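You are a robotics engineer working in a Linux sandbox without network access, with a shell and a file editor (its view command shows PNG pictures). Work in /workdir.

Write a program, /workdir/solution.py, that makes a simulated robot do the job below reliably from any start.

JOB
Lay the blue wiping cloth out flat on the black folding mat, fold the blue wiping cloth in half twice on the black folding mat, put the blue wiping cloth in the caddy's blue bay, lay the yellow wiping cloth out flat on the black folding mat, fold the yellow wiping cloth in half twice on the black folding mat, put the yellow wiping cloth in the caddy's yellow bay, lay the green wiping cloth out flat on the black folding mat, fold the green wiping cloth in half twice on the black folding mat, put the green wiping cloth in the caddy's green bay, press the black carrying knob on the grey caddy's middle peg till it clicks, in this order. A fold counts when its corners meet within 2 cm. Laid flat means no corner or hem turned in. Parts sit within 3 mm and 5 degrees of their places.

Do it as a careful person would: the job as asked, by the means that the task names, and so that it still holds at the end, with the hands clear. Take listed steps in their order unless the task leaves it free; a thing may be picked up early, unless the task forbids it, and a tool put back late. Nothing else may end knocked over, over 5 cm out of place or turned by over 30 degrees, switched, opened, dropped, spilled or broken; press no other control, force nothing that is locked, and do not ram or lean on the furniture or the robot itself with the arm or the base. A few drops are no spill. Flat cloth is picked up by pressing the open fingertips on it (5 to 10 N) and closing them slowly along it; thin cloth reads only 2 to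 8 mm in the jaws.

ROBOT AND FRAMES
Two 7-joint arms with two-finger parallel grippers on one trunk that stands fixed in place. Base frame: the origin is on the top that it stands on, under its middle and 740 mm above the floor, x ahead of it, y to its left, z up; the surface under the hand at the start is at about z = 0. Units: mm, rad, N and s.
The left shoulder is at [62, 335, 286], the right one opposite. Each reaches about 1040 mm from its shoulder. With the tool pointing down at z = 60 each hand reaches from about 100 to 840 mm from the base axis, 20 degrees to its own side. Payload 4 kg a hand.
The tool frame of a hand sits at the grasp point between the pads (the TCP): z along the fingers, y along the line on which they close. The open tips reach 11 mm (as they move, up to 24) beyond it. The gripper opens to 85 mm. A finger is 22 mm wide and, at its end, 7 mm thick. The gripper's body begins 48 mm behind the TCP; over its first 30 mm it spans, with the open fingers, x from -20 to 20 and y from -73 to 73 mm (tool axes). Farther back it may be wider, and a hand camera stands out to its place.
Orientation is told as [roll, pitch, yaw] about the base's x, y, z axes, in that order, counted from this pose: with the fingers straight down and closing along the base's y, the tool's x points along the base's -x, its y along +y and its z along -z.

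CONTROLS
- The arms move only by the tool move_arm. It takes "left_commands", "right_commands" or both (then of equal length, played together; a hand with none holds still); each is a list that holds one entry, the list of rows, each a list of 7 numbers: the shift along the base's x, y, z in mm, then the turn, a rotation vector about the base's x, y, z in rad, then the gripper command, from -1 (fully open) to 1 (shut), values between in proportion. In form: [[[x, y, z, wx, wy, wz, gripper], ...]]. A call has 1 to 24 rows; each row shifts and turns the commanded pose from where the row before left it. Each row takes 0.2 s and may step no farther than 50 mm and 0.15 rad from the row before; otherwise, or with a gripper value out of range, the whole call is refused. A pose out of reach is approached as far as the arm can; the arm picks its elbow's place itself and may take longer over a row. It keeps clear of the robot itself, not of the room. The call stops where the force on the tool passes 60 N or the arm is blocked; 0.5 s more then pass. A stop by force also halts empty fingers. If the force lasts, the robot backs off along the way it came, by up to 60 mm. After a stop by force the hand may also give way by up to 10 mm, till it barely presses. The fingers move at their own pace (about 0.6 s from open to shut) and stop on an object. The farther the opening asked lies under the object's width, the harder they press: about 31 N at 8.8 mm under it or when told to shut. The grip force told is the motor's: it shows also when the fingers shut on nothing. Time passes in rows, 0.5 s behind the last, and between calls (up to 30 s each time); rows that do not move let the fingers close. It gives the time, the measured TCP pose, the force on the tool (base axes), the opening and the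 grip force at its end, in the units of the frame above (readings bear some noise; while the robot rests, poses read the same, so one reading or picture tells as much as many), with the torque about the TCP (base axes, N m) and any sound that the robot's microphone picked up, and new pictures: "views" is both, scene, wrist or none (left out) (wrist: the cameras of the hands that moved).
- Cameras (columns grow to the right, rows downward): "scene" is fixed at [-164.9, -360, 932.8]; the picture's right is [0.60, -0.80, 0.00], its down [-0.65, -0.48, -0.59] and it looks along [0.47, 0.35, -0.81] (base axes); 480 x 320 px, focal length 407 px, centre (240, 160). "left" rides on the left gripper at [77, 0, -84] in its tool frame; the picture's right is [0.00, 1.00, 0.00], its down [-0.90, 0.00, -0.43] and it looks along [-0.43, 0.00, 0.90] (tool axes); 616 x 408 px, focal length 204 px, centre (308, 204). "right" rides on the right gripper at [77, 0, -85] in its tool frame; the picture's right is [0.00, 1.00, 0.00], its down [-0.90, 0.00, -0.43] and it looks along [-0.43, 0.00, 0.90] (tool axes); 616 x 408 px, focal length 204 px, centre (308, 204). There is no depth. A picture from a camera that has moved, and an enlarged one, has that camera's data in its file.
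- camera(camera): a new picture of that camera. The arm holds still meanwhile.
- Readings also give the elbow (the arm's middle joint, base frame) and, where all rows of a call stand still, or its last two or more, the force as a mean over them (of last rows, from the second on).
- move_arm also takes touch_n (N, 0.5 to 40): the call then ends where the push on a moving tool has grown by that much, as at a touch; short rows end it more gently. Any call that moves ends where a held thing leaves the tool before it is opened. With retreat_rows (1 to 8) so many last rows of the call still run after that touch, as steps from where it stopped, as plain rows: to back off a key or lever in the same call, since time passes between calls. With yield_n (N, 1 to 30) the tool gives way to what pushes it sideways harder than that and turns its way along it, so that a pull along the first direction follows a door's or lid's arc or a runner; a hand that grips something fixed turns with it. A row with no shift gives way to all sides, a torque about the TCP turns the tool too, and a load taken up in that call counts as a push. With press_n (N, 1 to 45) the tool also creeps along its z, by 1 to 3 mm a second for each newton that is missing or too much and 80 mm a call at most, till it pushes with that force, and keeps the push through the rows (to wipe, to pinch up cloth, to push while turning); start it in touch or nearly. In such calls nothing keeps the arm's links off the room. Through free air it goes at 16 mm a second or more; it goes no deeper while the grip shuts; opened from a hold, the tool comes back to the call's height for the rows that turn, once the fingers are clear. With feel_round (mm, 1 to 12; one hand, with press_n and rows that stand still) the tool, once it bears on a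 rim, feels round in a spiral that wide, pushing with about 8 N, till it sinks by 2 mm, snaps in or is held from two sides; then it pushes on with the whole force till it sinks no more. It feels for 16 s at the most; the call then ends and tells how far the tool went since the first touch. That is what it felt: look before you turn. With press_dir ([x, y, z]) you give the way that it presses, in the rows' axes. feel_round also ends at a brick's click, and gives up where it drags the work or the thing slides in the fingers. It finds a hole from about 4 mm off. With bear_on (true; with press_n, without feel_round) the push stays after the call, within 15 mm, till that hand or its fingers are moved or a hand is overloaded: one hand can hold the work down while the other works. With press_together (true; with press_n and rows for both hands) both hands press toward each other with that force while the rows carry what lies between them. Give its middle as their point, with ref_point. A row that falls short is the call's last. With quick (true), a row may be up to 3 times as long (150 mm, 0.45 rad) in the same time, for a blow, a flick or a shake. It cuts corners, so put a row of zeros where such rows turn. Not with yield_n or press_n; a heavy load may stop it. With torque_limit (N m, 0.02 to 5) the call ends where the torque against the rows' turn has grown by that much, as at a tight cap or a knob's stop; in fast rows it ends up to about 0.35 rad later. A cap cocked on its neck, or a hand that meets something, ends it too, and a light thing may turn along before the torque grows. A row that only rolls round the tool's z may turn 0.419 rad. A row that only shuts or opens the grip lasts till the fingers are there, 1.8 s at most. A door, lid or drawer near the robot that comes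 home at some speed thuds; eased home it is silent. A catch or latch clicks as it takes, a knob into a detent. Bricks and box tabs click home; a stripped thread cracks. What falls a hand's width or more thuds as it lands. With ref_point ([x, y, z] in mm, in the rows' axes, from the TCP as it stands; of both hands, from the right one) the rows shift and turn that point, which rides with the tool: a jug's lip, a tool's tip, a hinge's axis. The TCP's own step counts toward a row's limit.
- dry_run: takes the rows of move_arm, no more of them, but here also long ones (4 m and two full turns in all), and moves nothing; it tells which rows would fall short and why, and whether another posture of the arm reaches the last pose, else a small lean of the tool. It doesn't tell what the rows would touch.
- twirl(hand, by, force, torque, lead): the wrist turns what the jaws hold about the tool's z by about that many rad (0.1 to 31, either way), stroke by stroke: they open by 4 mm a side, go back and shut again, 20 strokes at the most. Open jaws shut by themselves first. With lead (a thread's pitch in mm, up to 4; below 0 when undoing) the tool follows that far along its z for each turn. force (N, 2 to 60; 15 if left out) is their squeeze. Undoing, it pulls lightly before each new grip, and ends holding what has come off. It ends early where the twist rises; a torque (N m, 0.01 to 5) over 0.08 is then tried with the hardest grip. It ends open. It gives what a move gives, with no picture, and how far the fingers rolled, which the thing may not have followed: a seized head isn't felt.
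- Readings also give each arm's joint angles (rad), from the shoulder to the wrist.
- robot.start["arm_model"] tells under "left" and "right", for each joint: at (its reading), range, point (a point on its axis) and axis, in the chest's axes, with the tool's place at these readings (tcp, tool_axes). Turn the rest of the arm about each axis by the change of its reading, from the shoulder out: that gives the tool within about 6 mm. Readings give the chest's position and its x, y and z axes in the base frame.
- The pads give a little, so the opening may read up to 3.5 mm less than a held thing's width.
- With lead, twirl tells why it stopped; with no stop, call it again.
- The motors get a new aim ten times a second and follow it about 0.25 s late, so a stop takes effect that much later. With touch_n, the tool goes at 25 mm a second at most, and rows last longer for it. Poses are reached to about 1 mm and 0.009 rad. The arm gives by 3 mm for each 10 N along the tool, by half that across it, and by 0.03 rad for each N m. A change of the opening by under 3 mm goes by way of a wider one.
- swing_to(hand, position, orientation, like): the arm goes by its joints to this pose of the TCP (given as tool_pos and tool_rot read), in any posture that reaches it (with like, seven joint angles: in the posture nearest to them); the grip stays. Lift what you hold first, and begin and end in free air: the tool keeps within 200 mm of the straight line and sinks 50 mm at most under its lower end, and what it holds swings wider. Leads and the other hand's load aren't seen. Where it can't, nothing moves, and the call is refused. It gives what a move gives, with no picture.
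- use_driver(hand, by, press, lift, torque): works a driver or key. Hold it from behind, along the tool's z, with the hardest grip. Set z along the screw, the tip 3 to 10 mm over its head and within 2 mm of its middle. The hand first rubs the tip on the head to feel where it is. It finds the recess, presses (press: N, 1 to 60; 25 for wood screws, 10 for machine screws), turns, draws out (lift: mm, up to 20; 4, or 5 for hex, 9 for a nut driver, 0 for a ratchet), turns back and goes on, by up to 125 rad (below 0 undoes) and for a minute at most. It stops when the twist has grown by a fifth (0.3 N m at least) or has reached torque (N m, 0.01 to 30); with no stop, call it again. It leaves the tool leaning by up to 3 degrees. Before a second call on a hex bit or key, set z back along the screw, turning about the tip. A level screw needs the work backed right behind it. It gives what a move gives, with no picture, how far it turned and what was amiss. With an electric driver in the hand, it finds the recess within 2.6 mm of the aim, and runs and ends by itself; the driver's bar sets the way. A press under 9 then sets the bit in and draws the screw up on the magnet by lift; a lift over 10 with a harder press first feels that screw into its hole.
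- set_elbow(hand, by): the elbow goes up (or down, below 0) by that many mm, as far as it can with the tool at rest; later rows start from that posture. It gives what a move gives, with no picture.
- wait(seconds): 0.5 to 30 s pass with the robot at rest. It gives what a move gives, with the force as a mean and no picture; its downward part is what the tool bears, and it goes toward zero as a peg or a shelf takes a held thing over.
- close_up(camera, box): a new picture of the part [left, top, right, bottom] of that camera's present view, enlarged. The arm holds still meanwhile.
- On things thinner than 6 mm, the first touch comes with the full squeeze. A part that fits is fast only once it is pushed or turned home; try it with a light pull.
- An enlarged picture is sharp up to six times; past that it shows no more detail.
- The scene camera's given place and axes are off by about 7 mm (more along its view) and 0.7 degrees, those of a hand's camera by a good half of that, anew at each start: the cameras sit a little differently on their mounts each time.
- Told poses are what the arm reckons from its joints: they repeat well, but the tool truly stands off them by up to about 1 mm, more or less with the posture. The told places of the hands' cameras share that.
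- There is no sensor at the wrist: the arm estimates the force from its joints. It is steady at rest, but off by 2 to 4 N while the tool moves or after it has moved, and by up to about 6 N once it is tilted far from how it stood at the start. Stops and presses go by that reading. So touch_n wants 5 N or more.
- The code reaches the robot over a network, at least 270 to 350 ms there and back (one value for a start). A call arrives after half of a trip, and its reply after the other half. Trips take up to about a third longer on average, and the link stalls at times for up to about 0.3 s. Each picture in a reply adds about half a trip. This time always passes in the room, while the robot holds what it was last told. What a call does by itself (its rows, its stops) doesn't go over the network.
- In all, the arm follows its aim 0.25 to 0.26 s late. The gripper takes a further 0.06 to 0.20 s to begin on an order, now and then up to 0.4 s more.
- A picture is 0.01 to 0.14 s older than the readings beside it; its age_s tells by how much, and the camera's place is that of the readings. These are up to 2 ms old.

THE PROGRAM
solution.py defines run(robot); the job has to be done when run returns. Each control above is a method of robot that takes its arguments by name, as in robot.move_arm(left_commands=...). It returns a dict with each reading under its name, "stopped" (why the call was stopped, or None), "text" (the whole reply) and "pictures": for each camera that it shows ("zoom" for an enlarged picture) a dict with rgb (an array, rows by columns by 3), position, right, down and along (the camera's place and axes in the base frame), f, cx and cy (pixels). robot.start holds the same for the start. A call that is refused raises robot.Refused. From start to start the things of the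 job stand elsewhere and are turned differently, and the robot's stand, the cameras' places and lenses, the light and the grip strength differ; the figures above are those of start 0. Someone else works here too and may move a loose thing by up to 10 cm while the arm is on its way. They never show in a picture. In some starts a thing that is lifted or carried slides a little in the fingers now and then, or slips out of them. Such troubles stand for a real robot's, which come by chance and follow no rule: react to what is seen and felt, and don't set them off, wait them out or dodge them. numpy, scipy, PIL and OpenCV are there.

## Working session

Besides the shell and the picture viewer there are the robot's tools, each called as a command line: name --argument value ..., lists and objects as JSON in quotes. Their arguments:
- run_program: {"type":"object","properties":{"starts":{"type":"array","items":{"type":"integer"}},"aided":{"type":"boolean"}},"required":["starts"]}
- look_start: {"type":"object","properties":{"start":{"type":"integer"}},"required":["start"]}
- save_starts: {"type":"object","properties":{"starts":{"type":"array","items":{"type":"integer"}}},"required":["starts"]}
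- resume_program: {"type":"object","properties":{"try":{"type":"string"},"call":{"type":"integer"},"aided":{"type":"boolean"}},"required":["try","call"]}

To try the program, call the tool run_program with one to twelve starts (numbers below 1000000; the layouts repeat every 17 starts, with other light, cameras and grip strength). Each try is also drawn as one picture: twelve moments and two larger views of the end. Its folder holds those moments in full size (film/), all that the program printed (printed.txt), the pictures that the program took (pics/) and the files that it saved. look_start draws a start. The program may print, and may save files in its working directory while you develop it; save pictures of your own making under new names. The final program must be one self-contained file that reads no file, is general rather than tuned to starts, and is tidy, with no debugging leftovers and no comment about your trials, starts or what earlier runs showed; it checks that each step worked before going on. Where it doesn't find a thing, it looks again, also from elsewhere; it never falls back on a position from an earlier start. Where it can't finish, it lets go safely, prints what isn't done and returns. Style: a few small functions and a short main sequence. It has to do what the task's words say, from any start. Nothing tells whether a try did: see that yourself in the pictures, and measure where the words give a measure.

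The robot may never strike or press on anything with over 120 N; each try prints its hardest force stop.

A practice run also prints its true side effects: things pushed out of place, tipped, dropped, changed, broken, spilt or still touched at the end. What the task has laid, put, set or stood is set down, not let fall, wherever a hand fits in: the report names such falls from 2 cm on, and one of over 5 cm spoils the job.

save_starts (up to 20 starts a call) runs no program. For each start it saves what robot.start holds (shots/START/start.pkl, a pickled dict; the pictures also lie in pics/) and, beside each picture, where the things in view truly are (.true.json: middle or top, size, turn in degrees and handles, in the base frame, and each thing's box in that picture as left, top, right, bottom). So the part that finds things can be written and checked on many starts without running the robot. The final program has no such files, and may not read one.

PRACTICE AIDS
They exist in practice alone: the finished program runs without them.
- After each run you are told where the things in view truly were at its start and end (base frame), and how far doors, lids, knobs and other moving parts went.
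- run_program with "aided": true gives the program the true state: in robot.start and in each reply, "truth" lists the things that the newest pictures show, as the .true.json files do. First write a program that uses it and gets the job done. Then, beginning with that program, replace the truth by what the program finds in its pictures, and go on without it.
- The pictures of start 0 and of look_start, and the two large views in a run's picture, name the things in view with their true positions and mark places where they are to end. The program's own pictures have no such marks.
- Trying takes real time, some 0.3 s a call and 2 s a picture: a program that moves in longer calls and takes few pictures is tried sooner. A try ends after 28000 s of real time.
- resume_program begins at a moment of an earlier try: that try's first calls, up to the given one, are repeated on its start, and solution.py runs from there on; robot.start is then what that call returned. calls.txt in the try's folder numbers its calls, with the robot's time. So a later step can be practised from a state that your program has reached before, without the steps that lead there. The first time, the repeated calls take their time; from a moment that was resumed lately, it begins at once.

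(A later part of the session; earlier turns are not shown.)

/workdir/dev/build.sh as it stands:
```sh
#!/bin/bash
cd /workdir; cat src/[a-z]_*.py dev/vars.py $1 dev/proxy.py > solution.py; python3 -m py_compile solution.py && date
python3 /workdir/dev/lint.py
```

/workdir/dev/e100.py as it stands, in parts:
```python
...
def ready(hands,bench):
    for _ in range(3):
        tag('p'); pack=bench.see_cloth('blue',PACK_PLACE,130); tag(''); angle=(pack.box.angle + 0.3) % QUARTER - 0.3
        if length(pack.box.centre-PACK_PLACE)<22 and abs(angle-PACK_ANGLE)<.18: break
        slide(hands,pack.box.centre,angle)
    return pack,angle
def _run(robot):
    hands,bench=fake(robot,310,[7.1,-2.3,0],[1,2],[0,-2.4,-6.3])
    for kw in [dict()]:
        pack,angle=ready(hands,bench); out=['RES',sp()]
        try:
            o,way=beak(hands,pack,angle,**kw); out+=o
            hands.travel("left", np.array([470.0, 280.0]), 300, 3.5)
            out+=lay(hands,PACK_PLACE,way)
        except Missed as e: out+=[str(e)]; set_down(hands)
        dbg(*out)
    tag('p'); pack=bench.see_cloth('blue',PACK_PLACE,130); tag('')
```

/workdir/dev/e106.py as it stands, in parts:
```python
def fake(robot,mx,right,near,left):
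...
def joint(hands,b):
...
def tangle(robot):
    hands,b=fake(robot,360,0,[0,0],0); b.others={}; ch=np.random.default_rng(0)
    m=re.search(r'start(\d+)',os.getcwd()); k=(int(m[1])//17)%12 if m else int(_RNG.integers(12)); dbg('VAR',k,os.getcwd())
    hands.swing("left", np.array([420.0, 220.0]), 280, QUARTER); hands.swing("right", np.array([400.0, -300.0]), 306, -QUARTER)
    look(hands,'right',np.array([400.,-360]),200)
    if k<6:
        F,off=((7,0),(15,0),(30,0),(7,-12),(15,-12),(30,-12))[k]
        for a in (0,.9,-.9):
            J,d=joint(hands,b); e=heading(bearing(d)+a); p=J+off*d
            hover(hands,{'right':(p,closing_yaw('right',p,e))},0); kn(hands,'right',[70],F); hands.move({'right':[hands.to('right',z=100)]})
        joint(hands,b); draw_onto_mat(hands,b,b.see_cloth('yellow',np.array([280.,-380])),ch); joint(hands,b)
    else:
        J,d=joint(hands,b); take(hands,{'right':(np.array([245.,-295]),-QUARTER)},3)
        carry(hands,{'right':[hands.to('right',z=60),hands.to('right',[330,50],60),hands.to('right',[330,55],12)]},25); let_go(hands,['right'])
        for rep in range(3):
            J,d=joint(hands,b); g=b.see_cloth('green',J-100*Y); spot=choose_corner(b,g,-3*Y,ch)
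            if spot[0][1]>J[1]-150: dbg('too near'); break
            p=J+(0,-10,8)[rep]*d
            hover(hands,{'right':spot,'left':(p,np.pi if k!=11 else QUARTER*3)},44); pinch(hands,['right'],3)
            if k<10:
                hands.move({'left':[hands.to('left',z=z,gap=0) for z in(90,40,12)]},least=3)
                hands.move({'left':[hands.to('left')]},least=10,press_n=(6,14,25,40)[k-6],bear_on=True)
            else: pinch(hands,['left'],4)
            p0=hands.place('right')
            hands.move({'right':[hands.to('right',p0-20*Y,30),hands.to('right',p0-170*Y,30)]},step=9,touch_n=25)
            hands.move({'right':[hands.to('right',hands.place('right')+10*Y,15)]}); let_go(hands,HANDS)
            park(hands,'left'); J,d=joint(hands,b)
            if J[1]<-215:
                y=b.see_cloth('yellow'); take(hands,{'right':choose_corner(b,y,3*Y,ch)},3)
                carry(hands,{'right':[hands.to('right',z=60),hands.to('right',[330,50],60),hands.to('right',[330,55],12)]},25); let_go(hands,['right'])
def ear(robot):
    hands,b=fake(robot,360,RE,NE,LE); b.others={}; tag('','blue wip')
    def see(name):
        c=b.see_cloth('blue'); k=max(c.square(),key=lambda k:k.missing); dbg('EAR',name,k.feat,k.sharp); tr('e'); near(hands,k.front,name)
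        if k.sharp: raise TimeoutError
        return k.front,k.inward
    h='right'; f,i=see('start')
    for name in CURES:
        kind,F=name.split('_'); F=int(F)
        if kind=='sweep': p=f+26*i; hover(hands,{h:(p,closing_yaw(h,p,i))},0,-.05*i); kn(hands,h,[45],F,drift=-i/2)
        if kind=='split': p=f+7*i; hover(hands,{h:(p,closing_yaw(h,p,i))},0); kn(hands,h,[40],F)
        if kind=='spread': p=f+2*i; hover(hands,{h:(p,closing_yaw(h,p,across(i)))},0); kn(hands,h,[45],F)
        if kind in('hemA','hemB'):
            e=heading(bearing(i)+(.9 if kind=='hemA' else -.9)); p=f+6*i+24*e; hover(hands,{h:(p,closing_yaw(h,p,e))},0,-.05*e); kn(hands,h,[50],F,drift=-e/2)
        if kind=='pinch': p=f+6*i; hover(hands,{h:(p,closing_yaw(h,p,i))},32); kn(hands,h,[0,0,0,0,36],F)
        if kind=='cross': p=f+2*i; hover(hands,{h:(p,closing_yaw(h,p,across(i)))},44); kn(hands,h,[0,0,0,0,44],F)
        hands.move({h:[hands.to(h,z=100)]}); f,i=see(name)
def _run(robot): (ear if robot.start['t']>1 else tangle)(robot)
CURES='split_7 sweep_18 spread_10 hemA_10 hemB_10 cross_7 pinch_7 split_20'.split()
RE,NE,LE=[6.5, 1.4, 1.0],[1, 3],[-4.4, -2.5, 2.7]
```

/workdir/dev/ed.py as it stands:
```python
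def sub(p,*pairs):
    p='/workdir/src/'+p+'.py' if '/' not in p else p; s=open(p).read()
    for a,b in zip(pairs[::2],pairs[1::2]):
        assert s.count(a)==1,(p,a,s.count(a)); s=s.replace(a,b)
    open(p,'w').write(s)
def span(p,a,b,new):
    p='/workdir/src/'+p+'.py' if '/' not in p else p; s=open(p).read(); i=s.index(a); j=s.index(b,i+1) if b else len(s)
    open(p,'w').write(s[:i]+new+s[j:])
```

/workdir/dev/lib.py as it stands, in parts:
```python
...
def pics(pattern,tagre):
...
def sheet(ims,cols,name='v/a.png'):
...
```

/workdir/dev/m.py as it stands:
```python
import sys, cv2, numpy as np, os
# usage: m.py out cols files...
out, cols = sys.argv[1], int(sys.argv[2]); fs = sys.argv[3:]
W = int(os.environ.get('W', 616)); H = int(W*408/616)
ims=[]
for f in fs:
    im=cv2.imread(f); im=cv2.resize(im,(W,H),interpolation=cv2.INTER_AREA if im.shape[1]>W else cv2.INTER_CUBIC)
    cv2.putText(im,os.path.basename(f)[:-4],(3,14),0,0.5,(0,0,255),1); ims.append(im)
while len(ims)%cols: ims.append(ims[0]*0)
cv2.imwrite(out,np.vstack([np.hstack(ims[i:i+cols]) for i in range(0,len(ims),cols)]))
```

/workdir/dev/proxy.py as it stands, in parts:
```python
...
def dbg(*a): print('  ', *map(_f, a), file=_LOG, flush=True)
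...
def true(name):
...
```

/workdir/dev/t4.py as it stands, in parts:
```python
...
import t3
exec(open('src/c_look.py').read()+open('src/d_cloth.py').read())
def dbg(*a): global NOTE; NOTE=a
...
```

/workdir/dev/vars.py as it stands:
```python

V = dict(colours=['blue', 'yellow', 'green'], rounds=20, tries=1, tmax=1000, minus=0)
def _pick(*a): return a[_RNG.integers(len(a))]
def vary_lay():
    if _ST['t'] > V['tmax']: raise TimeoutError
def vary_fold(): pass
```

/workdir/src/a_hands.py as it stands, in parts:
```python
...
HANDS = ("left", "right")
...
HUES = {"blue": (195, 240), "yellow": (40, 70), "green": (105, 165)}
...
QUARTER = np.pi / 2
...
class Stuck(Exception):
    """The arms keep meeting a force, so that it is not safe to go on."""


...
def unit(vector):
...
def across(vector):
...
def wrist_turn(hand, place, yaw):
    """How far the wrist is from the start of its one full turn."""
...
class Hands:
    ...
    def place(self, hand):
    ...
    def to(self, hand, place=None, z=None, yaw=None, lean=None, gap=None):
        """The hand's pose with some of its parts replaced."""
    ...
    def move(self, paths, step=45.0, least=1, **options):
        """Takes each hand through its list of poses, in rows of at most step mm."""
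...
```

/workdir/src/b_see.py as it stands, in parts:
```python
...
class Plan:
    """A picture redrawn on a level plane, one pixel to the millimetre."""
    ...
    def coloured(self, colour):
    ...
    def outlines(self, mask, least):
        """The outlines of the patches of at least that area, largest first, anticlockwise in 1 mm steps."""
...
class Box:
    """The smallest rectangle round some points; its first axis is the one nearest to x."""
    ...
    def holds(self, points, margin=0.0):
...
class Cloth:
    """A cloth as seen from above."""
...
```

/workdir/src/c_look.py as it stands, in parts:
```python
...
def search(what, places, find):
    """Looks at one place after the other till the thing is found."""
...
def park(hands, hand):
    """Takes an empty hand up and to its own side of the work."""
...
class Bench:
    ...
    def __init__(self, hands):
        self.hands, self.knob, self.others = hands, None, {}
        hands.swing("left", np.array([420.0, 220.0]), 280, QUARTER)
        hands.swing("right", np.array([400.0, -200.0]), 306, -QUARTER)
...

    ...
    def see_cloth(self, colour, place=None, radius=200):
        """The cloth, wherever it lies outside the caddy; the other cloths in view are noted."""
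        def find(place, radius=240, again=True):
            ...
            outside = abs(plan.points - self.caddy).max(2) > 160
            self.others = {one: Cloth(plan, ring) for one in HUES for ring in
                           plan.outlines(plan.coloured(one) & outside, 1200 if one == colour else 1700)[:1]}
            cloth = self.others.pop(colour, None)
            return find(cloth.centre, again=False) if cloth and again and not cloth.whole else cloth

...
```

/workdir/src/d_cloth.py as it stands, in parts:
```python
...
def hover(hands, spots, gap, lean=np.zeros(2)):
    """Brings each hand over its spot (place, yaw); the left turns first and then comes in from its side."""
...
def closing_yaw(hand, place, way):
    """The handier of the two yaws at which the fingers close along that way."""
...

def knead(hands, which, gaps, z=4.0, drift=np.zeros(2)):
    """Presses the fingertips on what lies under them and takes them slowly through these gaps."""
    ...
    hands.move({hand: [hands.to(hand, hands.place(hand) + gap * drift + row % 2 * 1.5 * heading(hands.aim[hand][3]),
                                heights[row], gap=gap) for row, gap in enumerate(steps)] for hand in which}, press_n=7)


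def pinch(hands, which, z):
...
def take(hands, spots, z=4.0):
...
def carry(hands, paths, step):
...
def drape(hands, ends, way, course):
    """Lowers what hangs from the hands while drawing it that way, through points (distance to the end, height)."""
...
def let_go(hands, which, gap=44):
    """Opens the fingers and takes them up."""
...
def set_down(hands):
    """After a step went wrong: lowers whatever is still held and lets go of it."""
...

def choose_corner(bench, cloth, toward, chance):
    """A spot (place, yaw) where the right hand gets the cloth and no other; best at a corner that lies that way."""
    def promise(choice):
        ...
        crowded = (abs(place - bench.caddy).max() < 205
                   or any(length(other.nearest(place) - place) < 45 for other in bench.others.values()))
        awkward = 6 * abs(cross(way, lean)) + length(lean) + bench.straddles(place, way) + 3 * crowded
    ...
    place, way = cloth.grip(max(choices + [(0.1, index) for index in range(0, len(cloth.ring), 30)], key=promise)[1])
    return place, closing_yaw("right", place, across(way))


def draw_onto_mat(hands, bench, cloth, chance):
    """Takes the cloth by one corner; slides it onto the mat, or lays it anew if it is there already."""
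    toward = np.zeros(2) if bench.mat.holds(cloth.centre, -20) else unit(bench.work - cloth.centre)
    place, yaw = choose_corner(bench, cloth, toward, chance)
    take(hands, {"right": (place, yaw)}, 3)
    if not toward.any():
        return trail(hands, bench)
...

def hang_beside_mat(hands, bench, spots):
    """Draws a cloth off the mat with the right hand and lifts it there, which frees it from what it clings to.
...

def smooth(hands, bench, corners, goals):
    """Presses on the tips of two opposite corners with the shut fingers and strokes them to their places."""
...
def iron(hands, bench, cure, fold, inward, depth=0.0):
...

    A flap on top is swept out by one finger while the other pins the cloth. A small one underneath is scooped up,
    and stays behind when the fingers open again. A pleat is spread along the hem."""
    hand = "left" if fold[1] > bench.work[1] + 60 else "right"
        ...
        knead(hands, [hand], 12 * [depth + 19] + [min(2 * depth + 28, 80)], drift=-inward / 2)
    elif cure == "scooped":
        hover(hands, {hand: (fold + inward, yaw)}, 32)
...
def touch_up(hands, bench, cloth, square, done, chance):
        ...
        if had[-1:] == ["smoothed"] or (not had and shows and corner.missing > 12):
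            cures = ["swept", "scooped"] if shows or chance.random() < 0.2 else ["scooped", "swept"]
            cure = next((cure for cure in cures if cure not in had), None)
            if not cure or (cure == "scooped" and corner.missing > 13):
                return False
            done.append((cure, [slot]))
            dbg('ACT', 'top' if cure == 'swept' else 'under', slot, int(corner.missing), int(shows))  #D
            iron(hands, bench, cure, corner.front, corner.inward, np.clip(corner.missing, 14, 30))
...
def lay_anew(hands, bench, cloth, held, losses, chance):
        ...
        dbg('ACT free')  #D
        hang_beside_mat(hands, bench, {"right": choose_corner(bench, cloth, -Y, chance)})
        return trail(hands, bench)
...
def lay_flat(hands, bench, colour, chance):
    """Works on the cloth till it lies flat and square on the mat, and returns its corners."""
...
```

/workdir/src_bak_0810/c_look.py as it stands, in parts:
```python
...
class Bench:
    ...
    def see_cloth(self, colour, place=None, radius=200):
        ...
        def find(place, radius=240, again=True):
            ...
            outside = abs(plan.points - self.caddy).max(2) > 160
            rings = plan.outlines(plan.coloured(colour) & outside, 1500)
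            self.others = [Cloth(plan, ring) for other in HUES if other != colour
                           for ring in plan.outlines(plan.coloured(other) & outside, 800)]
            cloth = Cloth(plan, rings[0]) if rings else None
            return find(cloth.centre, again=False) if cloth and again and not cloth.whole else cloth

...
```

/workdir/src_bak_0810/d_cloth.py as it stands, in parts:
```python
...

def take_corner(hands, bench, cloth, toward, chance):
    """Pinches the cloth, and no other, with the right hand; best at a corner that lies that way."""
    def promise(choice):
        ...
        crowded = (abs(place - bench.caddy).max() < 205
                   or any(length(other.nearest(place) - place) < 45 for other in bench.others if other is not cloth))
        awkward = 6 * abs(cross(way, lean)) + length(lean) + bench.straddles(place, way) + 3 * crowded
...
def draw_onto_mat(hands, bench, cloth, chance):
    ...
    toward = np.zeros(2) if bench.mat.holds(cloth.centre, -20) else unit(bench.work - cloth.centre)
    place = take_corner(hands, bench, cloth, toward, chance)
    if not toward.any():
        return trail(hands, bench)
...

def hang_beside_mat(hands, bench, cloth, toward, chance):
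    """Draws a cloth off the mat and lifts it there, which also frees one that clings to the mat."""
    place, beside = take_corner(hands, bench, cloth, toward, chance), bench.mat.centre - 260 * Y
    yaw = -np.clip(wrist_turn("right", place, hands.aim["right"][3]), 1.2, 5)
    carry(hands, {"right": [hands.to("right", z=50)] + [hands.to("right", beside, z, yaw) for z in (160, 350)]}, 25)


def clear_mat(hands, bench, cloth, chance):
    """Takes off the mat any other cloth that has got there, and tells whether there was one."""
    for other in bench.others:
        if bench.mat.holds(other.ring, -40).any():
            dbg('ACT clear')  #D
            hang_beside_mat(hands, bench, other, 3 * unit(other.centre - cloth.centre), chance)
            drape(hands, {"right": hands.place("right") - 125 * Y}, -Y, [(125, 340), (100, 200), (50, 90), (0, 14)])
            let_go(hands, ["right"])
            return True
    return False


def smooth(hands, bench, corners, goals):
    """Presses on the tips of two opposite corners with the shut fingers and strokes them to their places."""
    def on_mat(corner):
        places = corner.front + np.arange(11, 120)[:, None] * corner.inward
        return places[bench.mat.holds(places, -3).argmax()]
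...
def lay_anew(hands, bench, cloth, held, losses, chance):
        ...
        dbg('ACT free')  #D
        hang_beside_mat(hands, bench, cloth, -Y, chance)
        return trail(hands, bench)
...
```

View /workdir/v/a.png

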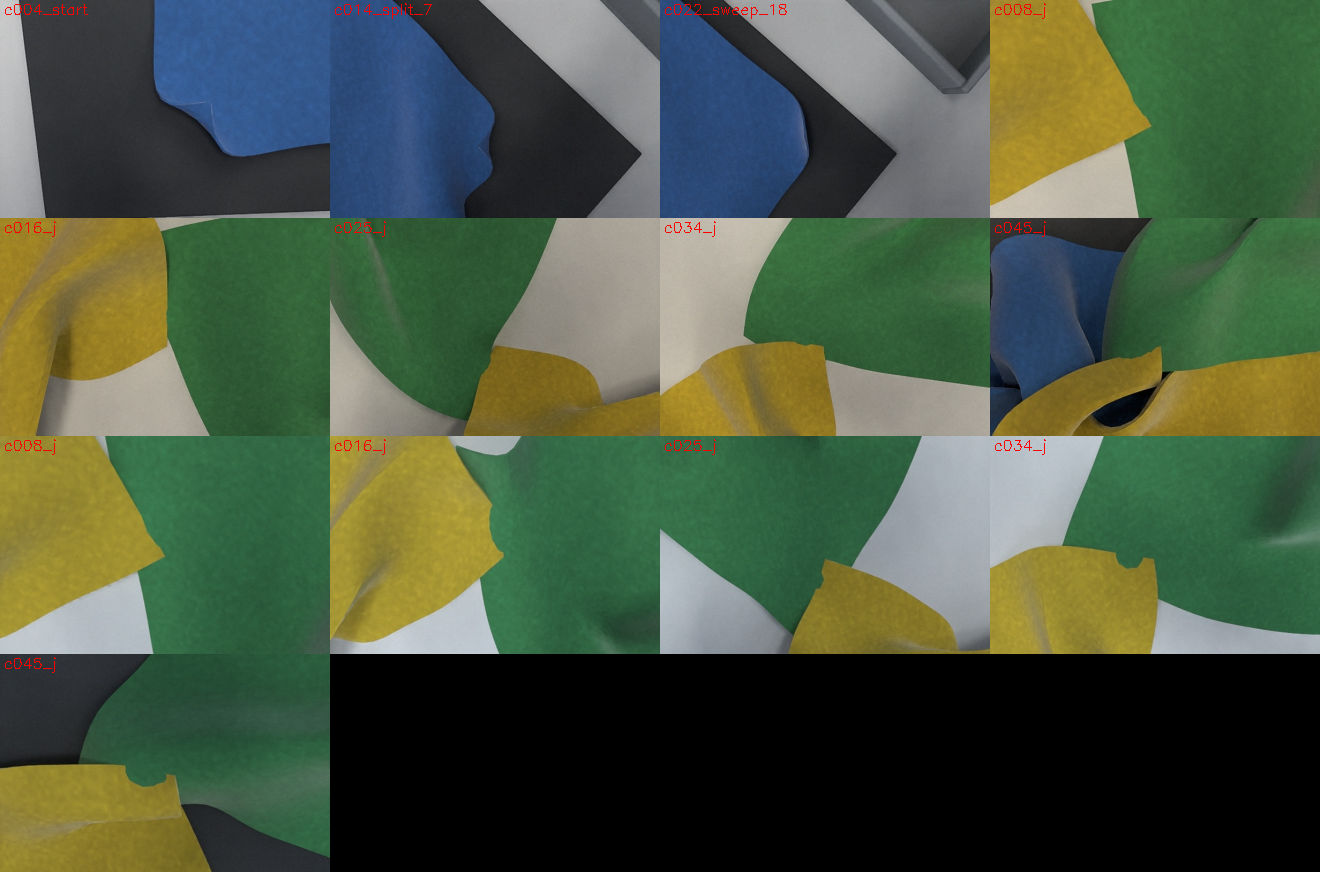

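```bash
cd /workdir && python3 - <<'E'
s=open('dev/e106.py').read()
a,b=s.index("        J,d=joint(hands,b); take(hands,{'right':(np.array([245"),s.index('def ear(')
s=s[:a]+'''        for _ in range(3):
            try:
                take(hands,{'left':(np.array([385.,0]),QUARTER)},3); carry(hands,{'left':[hands.to('left',z=120),hands.to('left',[330,260],150),hands.to('left',[330,260],70)]},40); let_go(hands,['left']); break
            except Failed: set_down(hands)
        for rep in range(4):
          try:
            J,d=joint(hands,b)
            if J[1]<-215: draw_onto_mat(hands,b,b.see_cloth('yellow',np.array(true('yellow wip')['centre'][:2],float)),ch); J,d=joint(hands,b)
            g=b.see_cloth('green',J-100*Y); spot=choose_corner(b,g,-3*Y,ch)
            if spot[0][1]>J[1]-150: dbg('too near'); break
            p=.62*J+.38*np.array(true('green wip')['own_corners'][0][:2])+(0,-8,8,0)[rep]*d
            hover(hands,{'right':spot,'left':(p,np.pi if k!=11 else QUARTER)},44); pinch(hands,['right'],3)
            if k<10:
                hands.move({'left':[hands.to('left',z=z,gap=0) for z in(90,40,12)]},least=3)
                hands.move({'left':[hands.to('left')]},least=10,press_n=(6,14,25,40)[k-6],bear_on=True)
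            else: pinch(hands,['left'],4)
            p0=hands.place('right')
            hands.move({'right':[hands.to('right',p0-20*Y,30),hands.to('right',p0-170*Y,30)]},step=9,touch_n=22)
            hands.move({'right':[hands.to('right',hands.place('right')+10*Y,15)]}); let_go(hands,HANDS)
          except Failed as e: dbg('FAILED',e); set_down(hands)
          park(hands,'left')
        joint(hands,b)
'''+s[b:]
s=s.replace("CURES='split_7 sweep_18 spread_10 hemA_10 hemB_10 cross_7 pinch_7 split_20'","CURES='sweep_10 sweep_18 sweep_28 split_7 sweep_10 sweep_18'")
open('dev/e106.py','w').write(s)
E
dev/build.sh dev/e106.py
```

```text
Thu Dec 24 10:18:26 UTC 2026
```

resume_program --try "105_start84" --call 85 --aided true

```text
start 84: the program ran to its end; ended at 294 s after 30 calls; force stops 0; side effects: none; picture: runs/108_start84/film.png
truly, at the start (base frame, mm): blue wiping cloth middle [382.0, -69.0, 17.0], its own corners [[461.0, -6.0, 3.0], [442.0, -111.0, 3.0], [359.0, -199.0, 3.0], [341.0, -18.0, 3.0]], 43% lying open; black folding mat top [360.0, -95.0, 2.0], turned -90.0 degrees; caddy's blue bay top [278.0, 165.0, 4.0], turned -90.0 degrees; yellow wiping cloth middle [256.0, -346.0, 16.0], its own corners [[209.0, -352.0, 18.0], [220.0, -447.0, 1.0], [360.0, -290.0, 1.0], [189.0, -246.0, 3.0]], 41% lying open; caddy's yellow bay top [278.0, 330.0, 4.0], turned -90.0 degrees; green wiping cloth middle [494.0, -443.0, 16.0], its own corners [[365.0, -417.0, 2.0], [513.0, -388.0, 1.0], [582.0, -390.0, 1.0], [530.0, -519.0, 1.0]], 38% lying open; caddy's green bay top [443.0, 165.0, 4.0], turned -90.0 degrees; black carrying knob middle [377.0, 332.0, 29.0], turned 37.0 degrees; grey caddy middle [360.0, 248.0, 27.0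], turned -90.0 degrees; glove box middle [670.0, 140.0, 30.0], turned -93.0 degrees; swab box middle [670.0, -70.0, 23.0], turned -91.0 degrees; hairnet box middle [670.0, -460.0, 35.0], turned -87.0 degrees; hand paste tin middle [670.0, -260.0, 30.0], turned -90.0 degrees
truly, at the end (base frame, mm): blue wiping cloth middle [402.0, -52.0, 4.0], its own corners [[280.0, 70.0, 1.0], [517.0, 61.0, 11.0], [523.0, -172.0, 13.0], [283.0, -170.0, 3.0]], 98% lying open; black folding mat top [360.0, -95.0, 2.0], turned -90.0 degrees; caddy's blue bay top [278.0, 165.0, 4.0], turned -90.0 degrees; yellow wiping cloth middle [256.0, -346.0, 16.0], its own corners [[209.0, -352.0, 18.0], [220.0, -447.0, 1.0], [360.0, -290.0, 1.0], [189.0, -246.0, 3.0]], 41% lying open; caddy's yellow bay top [278.0, 330.0, 4.0], turned -90.0 degrees; green wiping cloth middle [494.0, -443.0, 16.0], its own corners [[365.0, -417.0, 2.0], [513.0, -388.0, 1.0], [582.0, -390.0, 1.0], [530.0, -519.0, 1.0]], 38% lying open; caddy's green bay top [443.0, 165.0, 4.0], turned -90.0 degrees; black carrying knob middle [377.0, 332.0, 29.0], turned 37.0 degrees; swab box middle [670.0, -70.0, 23.0], turned -91.0 degrees; glove box middle [670.0, 140.0, 30.0], turned -93.0 degrees; grey caddy middle [360.0, 248.0, 27.0], turned -90.0 degrees; hand paste tin middle [670.0, -260.0, 30.0], turned -90.0 degrees
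```

run_program --starts '[2165,2182,2199,2216,2233]' --aided true

```text
start 2165: the program ran to its end; ended at 274 s after 120 calls; force stops 0; side effects: none; picture: runs/109_start2165/film.png
truly, at the start (base frame, mm): blue wiping cloth middle [374.0, -57.0, 20.0], its own corners [[415.0, 31.0, 3.0], [406.0, -72.0, 3.0], [375.0, -175.0, 3.0], [318.0, -11.0, 22.0]], 32% lying open; black folding mat top [360.0, -95.0, 2.0], turned -90.0 degrees; caddy's blue bay top [278.0, 165.0, 4.0], turned -90.0 degrees; yellow wiping cloth middle [275.0, -389.0, 15.0], its own corners [[225.0, -398.0, 25.0], [237.0, -458.0, 1.0], [407.0, -368.0, 4.0], [226.0, -275.0, 5.0]], 43% lying open; caddy's yellow bay top [278.0, 330.0, 4.0], turned -90.0 degrees; green wiping cloth middle [492.0, -421.0, 14.0], its own corners [[391.0, -338.0, 1.0], [535.0, -395.0, 1.0], [592.0, -435.0, 1.0], [520.0, -530.0, 7.0]], 40% lying open; caddy's green bay top [443.0, 165.0, 4.0], turned -90.0 degrees; black carrying knob middle [474.0, 357.0, 29.0], turned -14.0 degrees; glove box middle [670.0, 140.0, 30.0], turned -93.0 degrees; swab box middle [670.0, -70.0, 23.0], turned -91.0 degrees; grey caddy middle [360.0, 248.0, 27.0], turned -90.0 degrees; hairnet box middle [670.0, -460.0, 35.0], turned -87.0 degrees; hand paste tin middle [670.0, -260.0, 30.0], turned -90.0 degrees
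truly, at the end (base frame, mm): blue wiping cloth middle [328.0, 201.0, 38.0], its own corners [[328.0, 288.0, 38.0], [388.0, 185.0, 5.0], [287.0, 85.0, 20.0], [358.0, 198.0, 18.0]], 32% lying open; black folding mat top [360.0, -95.0, 2.0], turned -90.0 degrees; yellow wiping cloth middle [308.0, -52.0, 12.0], its own corners [[317.0, -114.0, 3.0], [301.0, -43.0, 48.0], [349.0, -117.0, 6.0], [353.0, -108.0, 3.0]], 25% lying open; caddy's yellow bay top [278.0, 330.0, 4.0], turned -90.0 degrees; green wiping cloth middle [403.0, -270.0, 6.0], its own corners [[370.0, -91.0, 3.0], [496.0, -299.0, 1.0], [383.0, -444.0, 2.0], [410.0, -257.0, 2.0]], 48% lying open; caddy's green bay top [443.0, 165.0, 4.0], turned -90.0 degrees; black carrying knob middle [474.0, 357.0, 29.0], turned -14.0 degrees; grey caddy middle [360.0, 248.0, 27.0], turned -90.0 degrees; glove box middle [670.0, 140.0, 30.0], turned -93.0 degrees; swab box middle [670.0, -70.0, 23.0], turned -91.0 degrees; hand paste tin middle [670.0, -260.0, 30.0], turned -90.0 degrees

start 2182: the program ran to its end; ended at 223 s after 94 calls; force stops 0; side effects: none; picture: runs/109_start2182/film.png
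truly, at the start (base frame, mm): blue wiping cloth middle [374.0, -57.0, 20.0], its own corners [[415.0, 31.0, 3.0], [406.0, -72.0, 3.0], [375.0, -175.0, 3.0], [318.0, -11.0, 22.0]], 32% lying open; black folding mat top [360.0, -95.0, 2.0], turned -90.0 degrees; caddy's blue bay top [278.0, 165.0, 4.0], turned -90.0 degrees; yellow wiping cloth middle [275.0, -389.0, 15.0], its own corners [[225.0, -398.0, 25.0], [237.0, -458.0, 1.0], [407.0, -368.0, 4.0], [226.0, -275.0, 5.0]], 43% lying open; caddy's yellow bay top [278.0, 330.0, 4.0], turned -90.0 degrees; green wiping cloth middle [492.0, -421.0, 14.0], its own corners [[391.0, -338.0, 1.0], [535.0, -395.0, 1.0], [592.0, -435.0, 1.0], [520.0, -530.0, 7.0]], 40% lying open; caddy's green bay top [443.0, 165.0, 4.0], turned -90.0 degrees; black carrying knob middle [474.0, 357.0, 29.0], turned -14.0 degrees; glove box middle [670.0, 140.0, 30.0], turned -93.0 degrees; hand paste tin middle [670.0, -260.0, 30.0], turned -90.0 degrees; swab box middle [670.0, -70.0, 23.0], turned -91.0 degrees; hairnet box middle [670.0, -460.0, 35.0], turned -87.0 degrees; grey caddy middle [360.0, 248.0, 27.0], turned -90.0 degrees
truly, at the end (base frame, mm): blue wiping cloth middle [349.0, 203.0, 37.0], its own corners [[308.0, 275.0, 24.0], [363.0, 169.0, 11.0], [310.0, 77.0, 43.0], [336.0, 193.0, 5.0]], 36% lying open; black folding mat top [360.0, -95.0, 2.0], turned -90.0 degrees; caddy's blue bay top [278.0, 165.0, 4.0], turned -90.0 degrees; yellow wiping cloth middle [383.0, -115.0, 10.0], its own corners [[302.0, -106.0, 3.0], [280.0, -211.0, 3.0], [437.0, -218.0, 9.0], [485.0, -2.0, 3.0]], 63% lying open; caddy's yellow bay top [278.0, 330.0, 4.0], turned -90.0 degrees; green wiping cloth middle [443.0, -355.0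, 11.0], its own corners [[464.0, -206.0, 3.0], [462.0, -425.0, 1.0], [476.0, -471.0, 1.0], [347.0, -399.0, 7.0]], 45% lying open; caddy's green bay top [443.0, 165.0, 4.0], turned -90.0 degrees; black carrying knob middle [474.0, 357.0, 29.0], turned -14.0 degrees; grey caddy middle [360.0, 248.0, 27.0], turned -90.0 degrees; swab box middle [670.0, -70.0, 23.0], turned -91.0 degrees; hand paste tin middle [670.0, -260.0, 30.0], turned -90.0 degrees; glove box middle [670.0, 140.0, 30.0], turned -93.0 degrees; hairnet box middle [670.0, -460.0, 35.0], turned -87.0 degrees

start 2199: the program ran to its end; ended at 221 s after 95 calls; force stops 0; side effects: none; picture: runs/109_start2199/film.png
truly, at the start (base frame, mm): blue wiping cloth middle [374.0, -57.0, 20.0], its own corners [[415.0, 31.0, 3.0], [406.0, -72.0, 3.0], [375.0, -175.0, 3.0], [318.0, -11.0, 22.0]], 32% lying open; black folding mat top [360.0, -95.0, 2.0], turned -90.0 degrees; caddy's blue bay top [278.0, 165.0, 4.0], turned -90.0 degrees; yellow wiping cloth middle [275.0, -389.0, 15.0], its own corners [[225.0, -398.0, 25.0], [237.0, -458.0, 1.0], [407.0, -368.0, 4.0], [226.0, -275.0, 5.0]], 43% lying open; caddy's yellow bay top [278.0, 330.0, 4.0], turned -90.0 degrees; green wiping cloth middle [492.0, -421.0, 14.0], its own corners [[391.0, -338.0, 1.0], [535.0, -395.0, 1.0], [592.0, -435.0, 1.0], [520.0, -530.0, 7.0]], 40% lying open; caddy's green bay top [443.0, 165.0, 4.0], turned -90.0 degrees; black carrying knob middle [474.0, 357.0, 29.0], turned -14.0 degrees; glove box middle [670.0, 140.0, 30.0], turned -93.0 degrees; hairnet box middle [670.0, -460.0, 35.0], turned -87.0 degrees; swab box middle [670.0, -70.0, 23.0], turned -91.0 degrees; hand paste tin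 middle [670.0, -260.0, 30.0], turned -90.0 degrees; grey caddy middle [360.0, 248.0, 27.0], turned -90.0 degrees
truly, at the end (base frame, mm): blue wiping cloth middle [333.0, 208.0, 36.0], its own corners [[327.0, 290.0, 23.0], [394.0, 185.0, 6.0], [306.0, 85.0, 7.0], [349.0, 202.0, 8.0]], 26% lying open; black folding mat top [360.0, -95.0, 2.0], turned -90.0 degrees; caddy's blue bay top [278.0, 165.0, 4.0], turned -90.0 degrees; yellow wiping cloth middle [377.0, -127.0, 13.0], its own corners [[277.0, -124.0, 3.0], [273.0, -185.0, 39.0], [455.0, -228.0, 6.0], [478.0, -12.0, 5.0]], 59% lying open; caddy's yellow bay top [278.0, 330.0, 4.0], turned -90.0 degrees; green wiping cloth middle [485.0, -361.0, 6.0], its own corners [[463.0, -198.0, 3.0], [570.0, -361.0, 1.0], [478.0, -504.0, 7.0], [367.0, -387.0, 7.0]], 56% lying open; caddy's green bay top [443.0, 165.0, 4.0], turned -90.0 degrees; black carrying knob middle [474.0, 357.0, 29.0], turned -14.0 degrees; grey caddy middle [360.0, 248.0, 27.0], turned -90.0 degrees; hand paste tin middle [670.0, -260.0, 30.0], turned -90.0 degrees; glove box middle [670.0, 140.0, 30.0], turned -93.0 degrees; swab box middle [670.0, -70.0, 23.0], turned -91.0 degrees; hairnet box middle [670.0, -460.0, 35.0], turned -87.0 degrees

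start 2216: the program ran to its end; ended at 174 s after 86 calls; force stops 0; side effects: none; picture: runs/109_start2216/film.png
truly, at the start (base frame, mm): blue wiping cloth middle [374.0, -57.0, 20.0], its own corners [[415.0, 31.0, 3.0], [406.0, -72.0, 3.0], [375.0, -175.0, 3.0], [318.0, -11.0, 22.0]], 32% lying open; black folding mat top [360.0, -95.0, 2.0], turned -90.0 degrees; caddy's blue bay top [278.0, 166.0, 4.0], turned -90.0 degrees; yellow wiping cloth middle [275.0, -389.0, 15.0], its own corners [[225.0, -398.0, 25.0], [237.0, -458.0, 1.0], [407.0, -368.0, 4.0], [226.0, -275.0, 5.0]], 43% lying open; caddy's yellow bay top [278.0, 331.0, 4.0], turned -90.0 degrees; green wiping cloth middle [492.0, -421.0, 14.0], its own corners [[391.0, -338.0, 1.0], [535.0, -394.0, 1.0], [592.0, -435.0, 1.0], [520.0, -530.0, 7.0]], 40% lying open; caddy's green bay top [443.0, 166.0, 4.0], turned -90.0 degrees; black carrying knob middle [474.0, 357.0, 29.0], turned -14.0 degrees; grey caddy middle [360.0, 248.0, 27.0], turned -90.0 degrees; glove box middle [670.0, 140.0, 30.0], turned -93.0 degrees; swab box middle [670.0, -70.0, 23.0], turned -91.0 degrees; hand paste tin middle [670.0, -260.0, 30.0], turned -90.0 degrees
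truly, at the end (base frame, mm): blue wiping cloth middle [339.0, 204.0, 33.0], its own corners [[334.0, 276.0, 16.0], [377.0, 194.0, 5.0], [305.0, 86.0, 19.0], [354.0, 207.0, 5.0]], 27% lying open; black folding mat top [360.0, -95.0, 2.0], turned -90.0 degrees; caddy's blue bay top [278.0, 166.0, 4.0], turned -90.0 degrees; yellow wiping cloth middle [347.0, -99.0, 10.0], its own corners [[251.0, -148.0, 3.0], [321.0, -226.0, 3.0], [420.0, -151.0, 4.0], [385.0, 42.0, 7.0]], 53% lying open; caddy's yellow bay top [278.0, 331.0, 4.0], turned -90.0 degrees; green wiping cloth middle [456.0, -295.0, 7.0], its own corners [[432.0, -125.0, 3.0], [535.0, -312.0, 1.0], [445.0, -445.0, 15.0], [344.0, -334.0, 7.0]], 55% lying open; caddy's green bay top [443.0, 166.0, 4.0], turned -90.0 degrees; black carrying knob middle [474.0, 357.0, 29.0], turned -14.0 degrees; grey caddy middle [360.0, 248.0, 27.0], turned -90.0 degrees; glove box middle [670.0, 140.0, 30.0], turned -93.0 degrees; hand paste tin middle [670.0, -260.0, 30.0], turned -90.0 degrees; swab box middle [670.0, -70.0, 23.0], turned -91.0 degrees; hairnet box middle [670.0, -460.0, 35.0], turned -87.0 degrees

start 2233: the program ran to its end; ended at 207 s after 101 calls; force stops 0; side effects: none; picture: runs/109_start2233/film.png
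truly, at the start (base frame, mm): blue wiping cloth middle [374.0, -57.0, 20.0], its own corners [[415.0, 31.0, 3.0], [406.0, -72.0, 3.0], [375.0, -175.0, 3.0], [318.0, -11.0, 22.0]], 32% lying open; black folding mat top [360.0, -95.0, 2.0], turned -90.0 degrees; caddy's blue bay top [278.0, 166.0, 4.0], turned -90.0 degrees; yellow wiping cloth middle [275.0, -389.0, 15.0], its own corners [[225.0, -398.0, 25.0], [237.0, -458.0, 1.0], [407.0, -368.0, 4.0], [226.0, -275.0, 5.0]], 43% lying open; caddy's yellow bay top [278.0, 331.0, 4.0], turned -90.0 degrees; green wiping cloth middle [492.0, -421.0, 14.0], its own corners [[391.0, -338.0, 1.0], [535.0, -394.0, 1.0], [592.0, -435.0, 1.0], [520.0, -530.0, 7.0]], 40% lying open; caddy's green bay top [443.0, 166.0, 4.0], turned -90.0 degrees; black carrying knob middle [474.0, 357.0, 29.0], turned -14.0 degrees; glove box middle [670.0, 140.0, 30.0], turned -93.0 degrees; swab box middle [670.0, -70.0, 23.0], turned -91.0 degrees; grey caddy middle [360.0, 248.0, 27.0], turned -90.0 degrees; hand paste tin middle [670.0, -260.0, 30.0], turned -90.0 degrees
truly, at the end (base frame, mm): blue wiping cloth middle [345.0, 201.0, 40.0], its own corners [[306.0, 279.0, 19.0], [351.0, 161.0, 36.0], [319.0, 73.0, 44.0], [337.0, 197.0, 5.0]], 33% lying open; black folding mat top [360.0, -95.0, 2.0], turned -90.0 degrees; caddy's blue bay top [278.0, 166.0, 4.0], turned -90.0 degrees; yellow wiping cloth middle [303.0, -113.0, 10.0], its own corners [[328.0, -36.0, 6.0], [364.0, -225.0, 12.0], [375.0, -181.0, 16.0], [297.0, 4.0, 6.0]], 41% lying open; caddy's yellow bay top [278.0, 331.0, 4.0], turned -90.0 degrees; green wiping cloth middle [412.0, -319.0, 10.0], its own corners [[361.0, -154.0, 8.0], [495.0, -333.0, 1.0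], [415.0, -470.0, 12.0], [342.0, -372.0, 8.0]], 43% lying open; caddy's green bay top [443.0, 166.0, 4.0], turned -90.0 degrees; black carrying knob middle [474.0, 357.0, 29.0], turned -14.0 degrees; grey caddy middle [360.0, 248.0, 27.0], turned -90.0 degrees; glove box middle [670.0, 140.0, 30.0], turned -93.0 degrees; swab box middle [670.0, -70.0, 23.0], turned -91.0 degrees; hand paste tin middle [670.0, -260.0, 30.0], turned -90.0 degrees
```

```bash
cd /workdir; grep "EAR\|OPEN\|EXC" runs/108_start84/log.txt; for d in runs/109_*; do grep -h "VAR\|JOINT\|FAILED\|too near" $d/log.txt | cut -c1-50 | tr -s ' \n' ' '; echo; done; W=260 python3 dev/m.py v/a.png 4 $(ls runs/108_start84/c*.jpg | grep -v "_.jpg")
```

```text
   EAR start [123,1,7,11] False
   OPEN 45.60
   EAR sweep_10 [124,2,8,10] False
   OPEN 50.40
   EAR sweep_18 [136,2,15,17] False
   OPEN 56.80
   EAR sweep_28 [102,1,9,9] True
 VAR 7 /workdir/runs/109_start2165 JOINT [407,-368,4] [391,-338,1] 34 FAILED a hand lost its hold or was stopped on t JOINT [407,-368,4] [391,-338,1] 34 JOINT [451,-177,19] [460,-150,3] 28 JOINT [450,-291,10] [461,-262,1] 31 JOINT [366,-165,10] [365,-133,15] 32 JOINT [377,-258,3] [390,-246,2] 17 JOINT [356,-59,10] [364,-33,3] 27 JOINT [349,-117,6] [370,-91,3] 33 
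 VAR 8 /workdir/runs/109_start2182 JOINT [407,-368,4] [391,-338,1] 34 FAILED the fingers did not get the cloth JOINT [407,-368,4] [391,-338,1] 34 JOINT [451,-158,19] [461,-132,3] 27 JOINT [442,-200,14] [457,-173,4] 30 JOINT [440,-209,5] [460,-183,3] 32 JOINT [437,-218,9] [464,-206,3] 29 
 VAR 9 /workdir/runs/109_start2199 JOINT [407,-368,4] [391,-338,1] 34 FAILED the fingers did not get the cloth JOINT [407,-368,4] [391,-338,1] 34 JOINT [449,-174,17] [457,-146,3] 29 JOINT [448,-193,5] [460,-166,3] 29 JOINT [451,-214,5] [463,-186,3] 30 JOINT [455,-228,6] [463,-198,3] 31 
 VAR 10 /workdir/runs/109_start2216 JOINT [407,-368,4] [391,-338,1] 34 FAILED the fingers did not get the cloth JOINT [407,-368,4] [391,-338,1] 34 FAILED a hand lost its hold or was stopped on t JOINT [407,-368,3] [392,-338,1] 33 JOINT [427,-98,20] [438,-72,3] 28 JOINT [428,-128,9] [434,-99,3] 29 JOINT [420,-151,4] [432,-125,3] 28 
 VAR 11 /workdir/runs/109_start2233 JOINT [407,-368,4] [391,-338,1] 34 FAILED the fingers did not get the cloth JOINT [407,-368,4] [391,-338,1] 34 JOINT [412,-85,11] [425,-56,3] 31 JOINT [415,-138,5] [414,-109,17] 29 JOINT [426,-261,10] [449,-235,8] 34 JOINT [375,-162,3] [358,-141,20] 27 JOINT [375,-181,16] [361,-154,8] 30 
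```

```bash
cd /workdir && cat > /tmp/e.py <<'E'
exec(open('dev/ed.py').read())
s=open('src/d_cloth.py').read()
a,b=s.index('def hang_beside_mat'),s.index('def smooth(')
s=s[:a]+'''def hang_beside_mat(hands, bench, cloth, toward, chance):
    """Draws a cloth off the mat and lifts it there, which also frees one that clings to the mat."""
    place, beside = take_corner(hands, bench, cloth, toward, chance), bench.mat.centre - 260 * Y
    yaw = -np.clip(wrist_turn("right", place, hands.aim["right"][3]), 1.2, 5)
    carry(hands, {"right": [hands.to("right", z=50)] + [hands.to("right", beside, z, yaw) for z in (160, 350)]}, 25)


def clear_mat(hands, bench, cloth, chance):
    """Takes off the mat any other cloth that has got there, and tells whether there was one."""
    for other in bench.others:
        if bench.mat.holds(other.ring, -30).any():
            dbg('ACT clear')  #D
            bench.clearings += 1
            if bench.clearings > 4:
                raise Stuck("two cloths hang together and will not come apart")
            hang_beside_mat(hands, bench, other, 3 * unit(other.centre - cloth.centre), chance)
            drape(hands, {"right": hands.place("right") - 125 * Y}, -Y, [(125, 340), (100, 200), (50, 90), (0, 14)])
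            let_go(hands, ["right"])
            return True
    return False


'''+s[b:]
open('src/d_cloth.py','w').write(s)
sub('d_cloth','''def choose_corner(bench, cloth, toward, chance):
    """A spot (place, yaw) where the right hand gets the cloth and no other; best at a corner that lies that way."""''','''def take_corner(hands, bench, cloth, toward, chance):
    """Pinches the cloth, and no other, with the right hand; best at a corner that lies that way."""''',
'for other in bench.others.values()))','for other in bench.others if other is not cloth))',
'''    return place, closing_yaw("right", place, across(way))
''','''    take(hands, {"right": (place, closing_yaw("right", place, across(way)))}, 3)
    return place
''',
'''    place, yaw = choose_corner(bench, cloth, toward, chance)
    take(hands, {"right": (place, yaw)}, 3)
''','''    place = take_corner(hands, bench, cloth, toward, chance)
''',
'hang_beside_mat(hands, bench, {"right": choose_corner(bench, cloth, -Y, chance)})','hang_beside_mat(hands, bench, cloth, -Y, chance)',
'def knead(hands, which, gaps, z=4.0, drift=np.zeros(2)):','def knead(hands, which, gaps, z=4.0, drift=np.zeros(2), force=7):',
'''                                heights[row], gap=gap) for row, gap in enumerate(steps)] for hand in which}, press_n=7)''',
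'''                                heights[row], gap=gap) for row, gap in enumerate(steps)] for hand in which},
               press_n=force)''',
'''    A flap on top is swept out by one finger while the other pins the cloth. A small one underneath is scooped up,
    and stays behind when the fingers open again. A pleat is spread along the hem."""''',
'''    A flap on top is swept out by one finger while the other pins the cloth, or rubbed out harder if it has snagged.
    A small one underneath is scooped up, and stays behind when the fingers open. A pleat is spread along the hem."""''',
'''    elif cure == "scooped":''','''    elif cure == "rubbed":
        hover(hands, {hand: (fold + 26 * inward, yaw)}, 0, -0.05 * inward)
        knead(hands, [hand], [0, 0, 0, 15, 30, 45], drift=-inward / 2, force=28)
    elif cure == "scooped":''',
'''            cures = ["swept", "scooped"] if shows or chance.random() < 0.2 else ["scooped", "swept"]
''','''            on_top = shows or chance.random() < 0.2
            cures = ["swept", "rubbed", "scooped"] if on_top else ["scooped", "swept", "rubbed"]
''','(cure == "scooped" and corner.missing > 13)','(cure != "swept" and corner.missing > 13.5)',
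"dbg('ACT', 'top' if cure == 'swept' else 'under', slot","dbg('ACT', cure, slot")
sub('c_look','''            self.others = {one: Cloth(plan, ring) for one in HUES for ring in
                           plan.outlines(plan.coloured(one) & outside, 1200 if one == colour else 1700)[:1]}
            cloth = self.others.pop(colour, None)
''','''            rings = plan.outlines(plan.coloured(colour) & outside, 1500)
            self.others = [Cloth(plan, ring) for other in HUES if other != colour
                           for ring in plan.outlines(plan.coloured(other) & outside, 800)]
            cloth = Cloth(plan, rings[0]) if rings else None
''','self.hands, self.knob, self.others = hands, None, {}','self.hands, self.knob, self.others, self.clearings = hands, None, [], 0')
sub('a_hands','"""The arms keep meeting a force, so that it is not safe to go on."""','"""The same trouble keeps coming back, so that it is no use or not safe to go on."""')
E
python3 /tmp/e.py
cat dev/h.py > dev/e110.py; grep "^RE,NE" dev/e106.py >> dev/e110.py; cat >> dev/e110.py <<'E'
V['rounds']=9; V['tmax']=9999
def _run(robot):
    hands,b=fake(robot,360,RE,NE,LE); b.others=[]; b.clearings=0
    lay_flat(hands,b,'blue',np.random.default_rng(0)); dbg('FLAT')
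E
dev/build.sh dev/e110.py
cat > dev/t50.py <<'E'
exec(open('dev/lib.py').read())
ims=[]
for d,n,t,p,T,r in pics(sys.argv[1],'_fold|_bay'):
    L=open(f'runs/{d}/log.txt').read(); blk=re.search(rf'^#{n} .*?(?=^#|\Z)',L,re.S|re.M)[0]
    if 'FAILED' not in blk: continue
    print(d,n,' '.join(blk.split()[5:])[:110]); col=t.split('_')[0]
    c0=p['position'][:2]+p['along'][:2]*10; pl=Plan(p,c0,200); m=pl.coloured(col)&((pl.points[...,1]<80)==('fold' in t)); c=Box(pl.outlines(m,3000)[0]).centre
    pl=Plan(p,c,85 ); ims.append(cv2.resize(np.uint8(np.clip(pl.rgb*1.5,0,255))[:,:,::-1],(260,260),interpolation=cv2.INTER_CUBIC))
sheet(ims,5)
E
python3 dev/t50.py 105
```

```text
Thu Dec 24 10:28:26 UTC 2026
105_start87 292 STAGGER [19,24] STOWED [130,131] 0.94 [0.44,4] 1.00 0.07 STAGGER [19,24] FAILED the yellow cloth does not lie 
105_start88 363 FOLDED [129,266] 0.93 -0.06 [348,-83] 53.27 FAILED a fold of the yellow cloth is uneven
105_start88 406 FOLDED [142,277] 0.86 -0.16 [352,-80] 56.85 FAILED a fold of the yellow cloth is uneven
105_start89 168 FOLDED [99,129] 0.87 -0.10 [298,-34] 18.58 FAILED a fold of the blue cloth is uneven
105_start90 160 FOLDED [149,270] 0.83 -0.10 [355,-81] 55.60 FAILED a fold of the blue cloth is uneven
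105_start92 185 FOLDED [116,124] 0.76 -0.25 [309,-34] 18.10 FAILED a fold of the blue cloth is uneven
105_start92 474 FOLDED [129,128] 0.97 0.00 [352,-27] 26.75 STAGGER [20,5] FAILED a fold of the blue cloth is uneven
```

resume_program --try "105_start84" --call 85 --aided true

```text
start 84: the program ran to its end; ended at 359 s after 58 calls; force stops 0; side effects: none; picture: runs/110_start84/film.png
truly, at the start (base frame, mm): blue wiping cloth middle [382.0, -69.0, 17.0], its own corners [[461.0, -6.0, 3.0], [442.0, -111.0, 3.0], [359.0, -199.0, 3.0], [341.0, -18.0, 3.0]], 43% lying open; black folding mat top [360.0, -95.0, 2.0], turned -90.0 degrees; caddy's blue bay top [278.0, 165.0, 4.0], turned -90.0 degrees; yellow wiping cloth middle [256.0, -346.0, 16.0], its own corners [[209.0, -352.0, 18.0], [220.0, -447.0, 1.0], [360.0, -290.0, 1.0], [189.0, -246.0, 3.0]], 41% lying open; caddy's yellow bay top [278.0, 330.0, 4.0], turned -90.0 degrees; green wiping cloth middle [494.0, -443.0, 16.0], its own corners [[365.0, -417.0, 2.0], [513.0, -388.0, 1.0], [582.0, -390.0, 1.0], [530.0, -519.0, 1.0]], 38% lying open; caddy's green bay top [443.0, 165.0, 4.0], turned -90.0 degrees; black carrying knob middle [377.0, 332.0, 29.0], turned 37.0 degrees; grey caddy middle [360.0, 248.0, 27.0], turned -90.0 degrees; glove box middle [670.0, 140.0, 30.0], turned -93.0 degrees; swab box middle [670.0, -70.0, 23.0], turned -91.0 degrees; hairnet box middle [670.0, -460.0, 35.0], turned -87.0 degrees; hand paste tin middle [670.0, -260.0, 30.0], turned -90.0 degrees
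truly, at the end (base frame, mm): blue wiping cloth middle [370.0, -78.0, 4.0], its own corners [[249.0, 45.0, 3.0], [482.0, 34.0, 20.0], [492.0, -198.0, 13.0], [249.0, -199.0, 3.0]], 97% lying open; black folding mat top [360.0, -95.0, 2.0], turned -90.0 degrees; caddy's blue bay top [278.0, 165.0, 4.0], turned -90.0 degrees; yellow wiping cloth middle [256.0, -346.0, 16.0], its own corners [[209.0, -352.0, 18.0], [220.0, -447.0, 1.0], [360.0, -290.0, 1.0], [189.0, -246.0, 3.0]], 41% lying open; caddy's yellow bay top [278.0, 330.0, 4.0], turned -90.0 degrees; green wiping cloth middle [494.0, -443.0, 16.0], its own corners [[365.0, -417.0, 2.0], [513.0, -388.0, 1.0], [582.0, -390.0, 1.0], [530.0, -519.0, 1.0]], 38% lying open; caddy's green bay top [443.0, 165.0, 4.0], turned -90.0 degrees; black carrying knob middle [377.0, 332.0, 29.0], turned 37.0 degrees; grey caddy middle [360.0, 248.0, 27.0], turned -90.0 degrees; glove box middle [670.0, 140.0, 30.0], turned -93.0 degrees; swab box middle [670.0, -70.0, 23.0], turned -91.0 degrees
```

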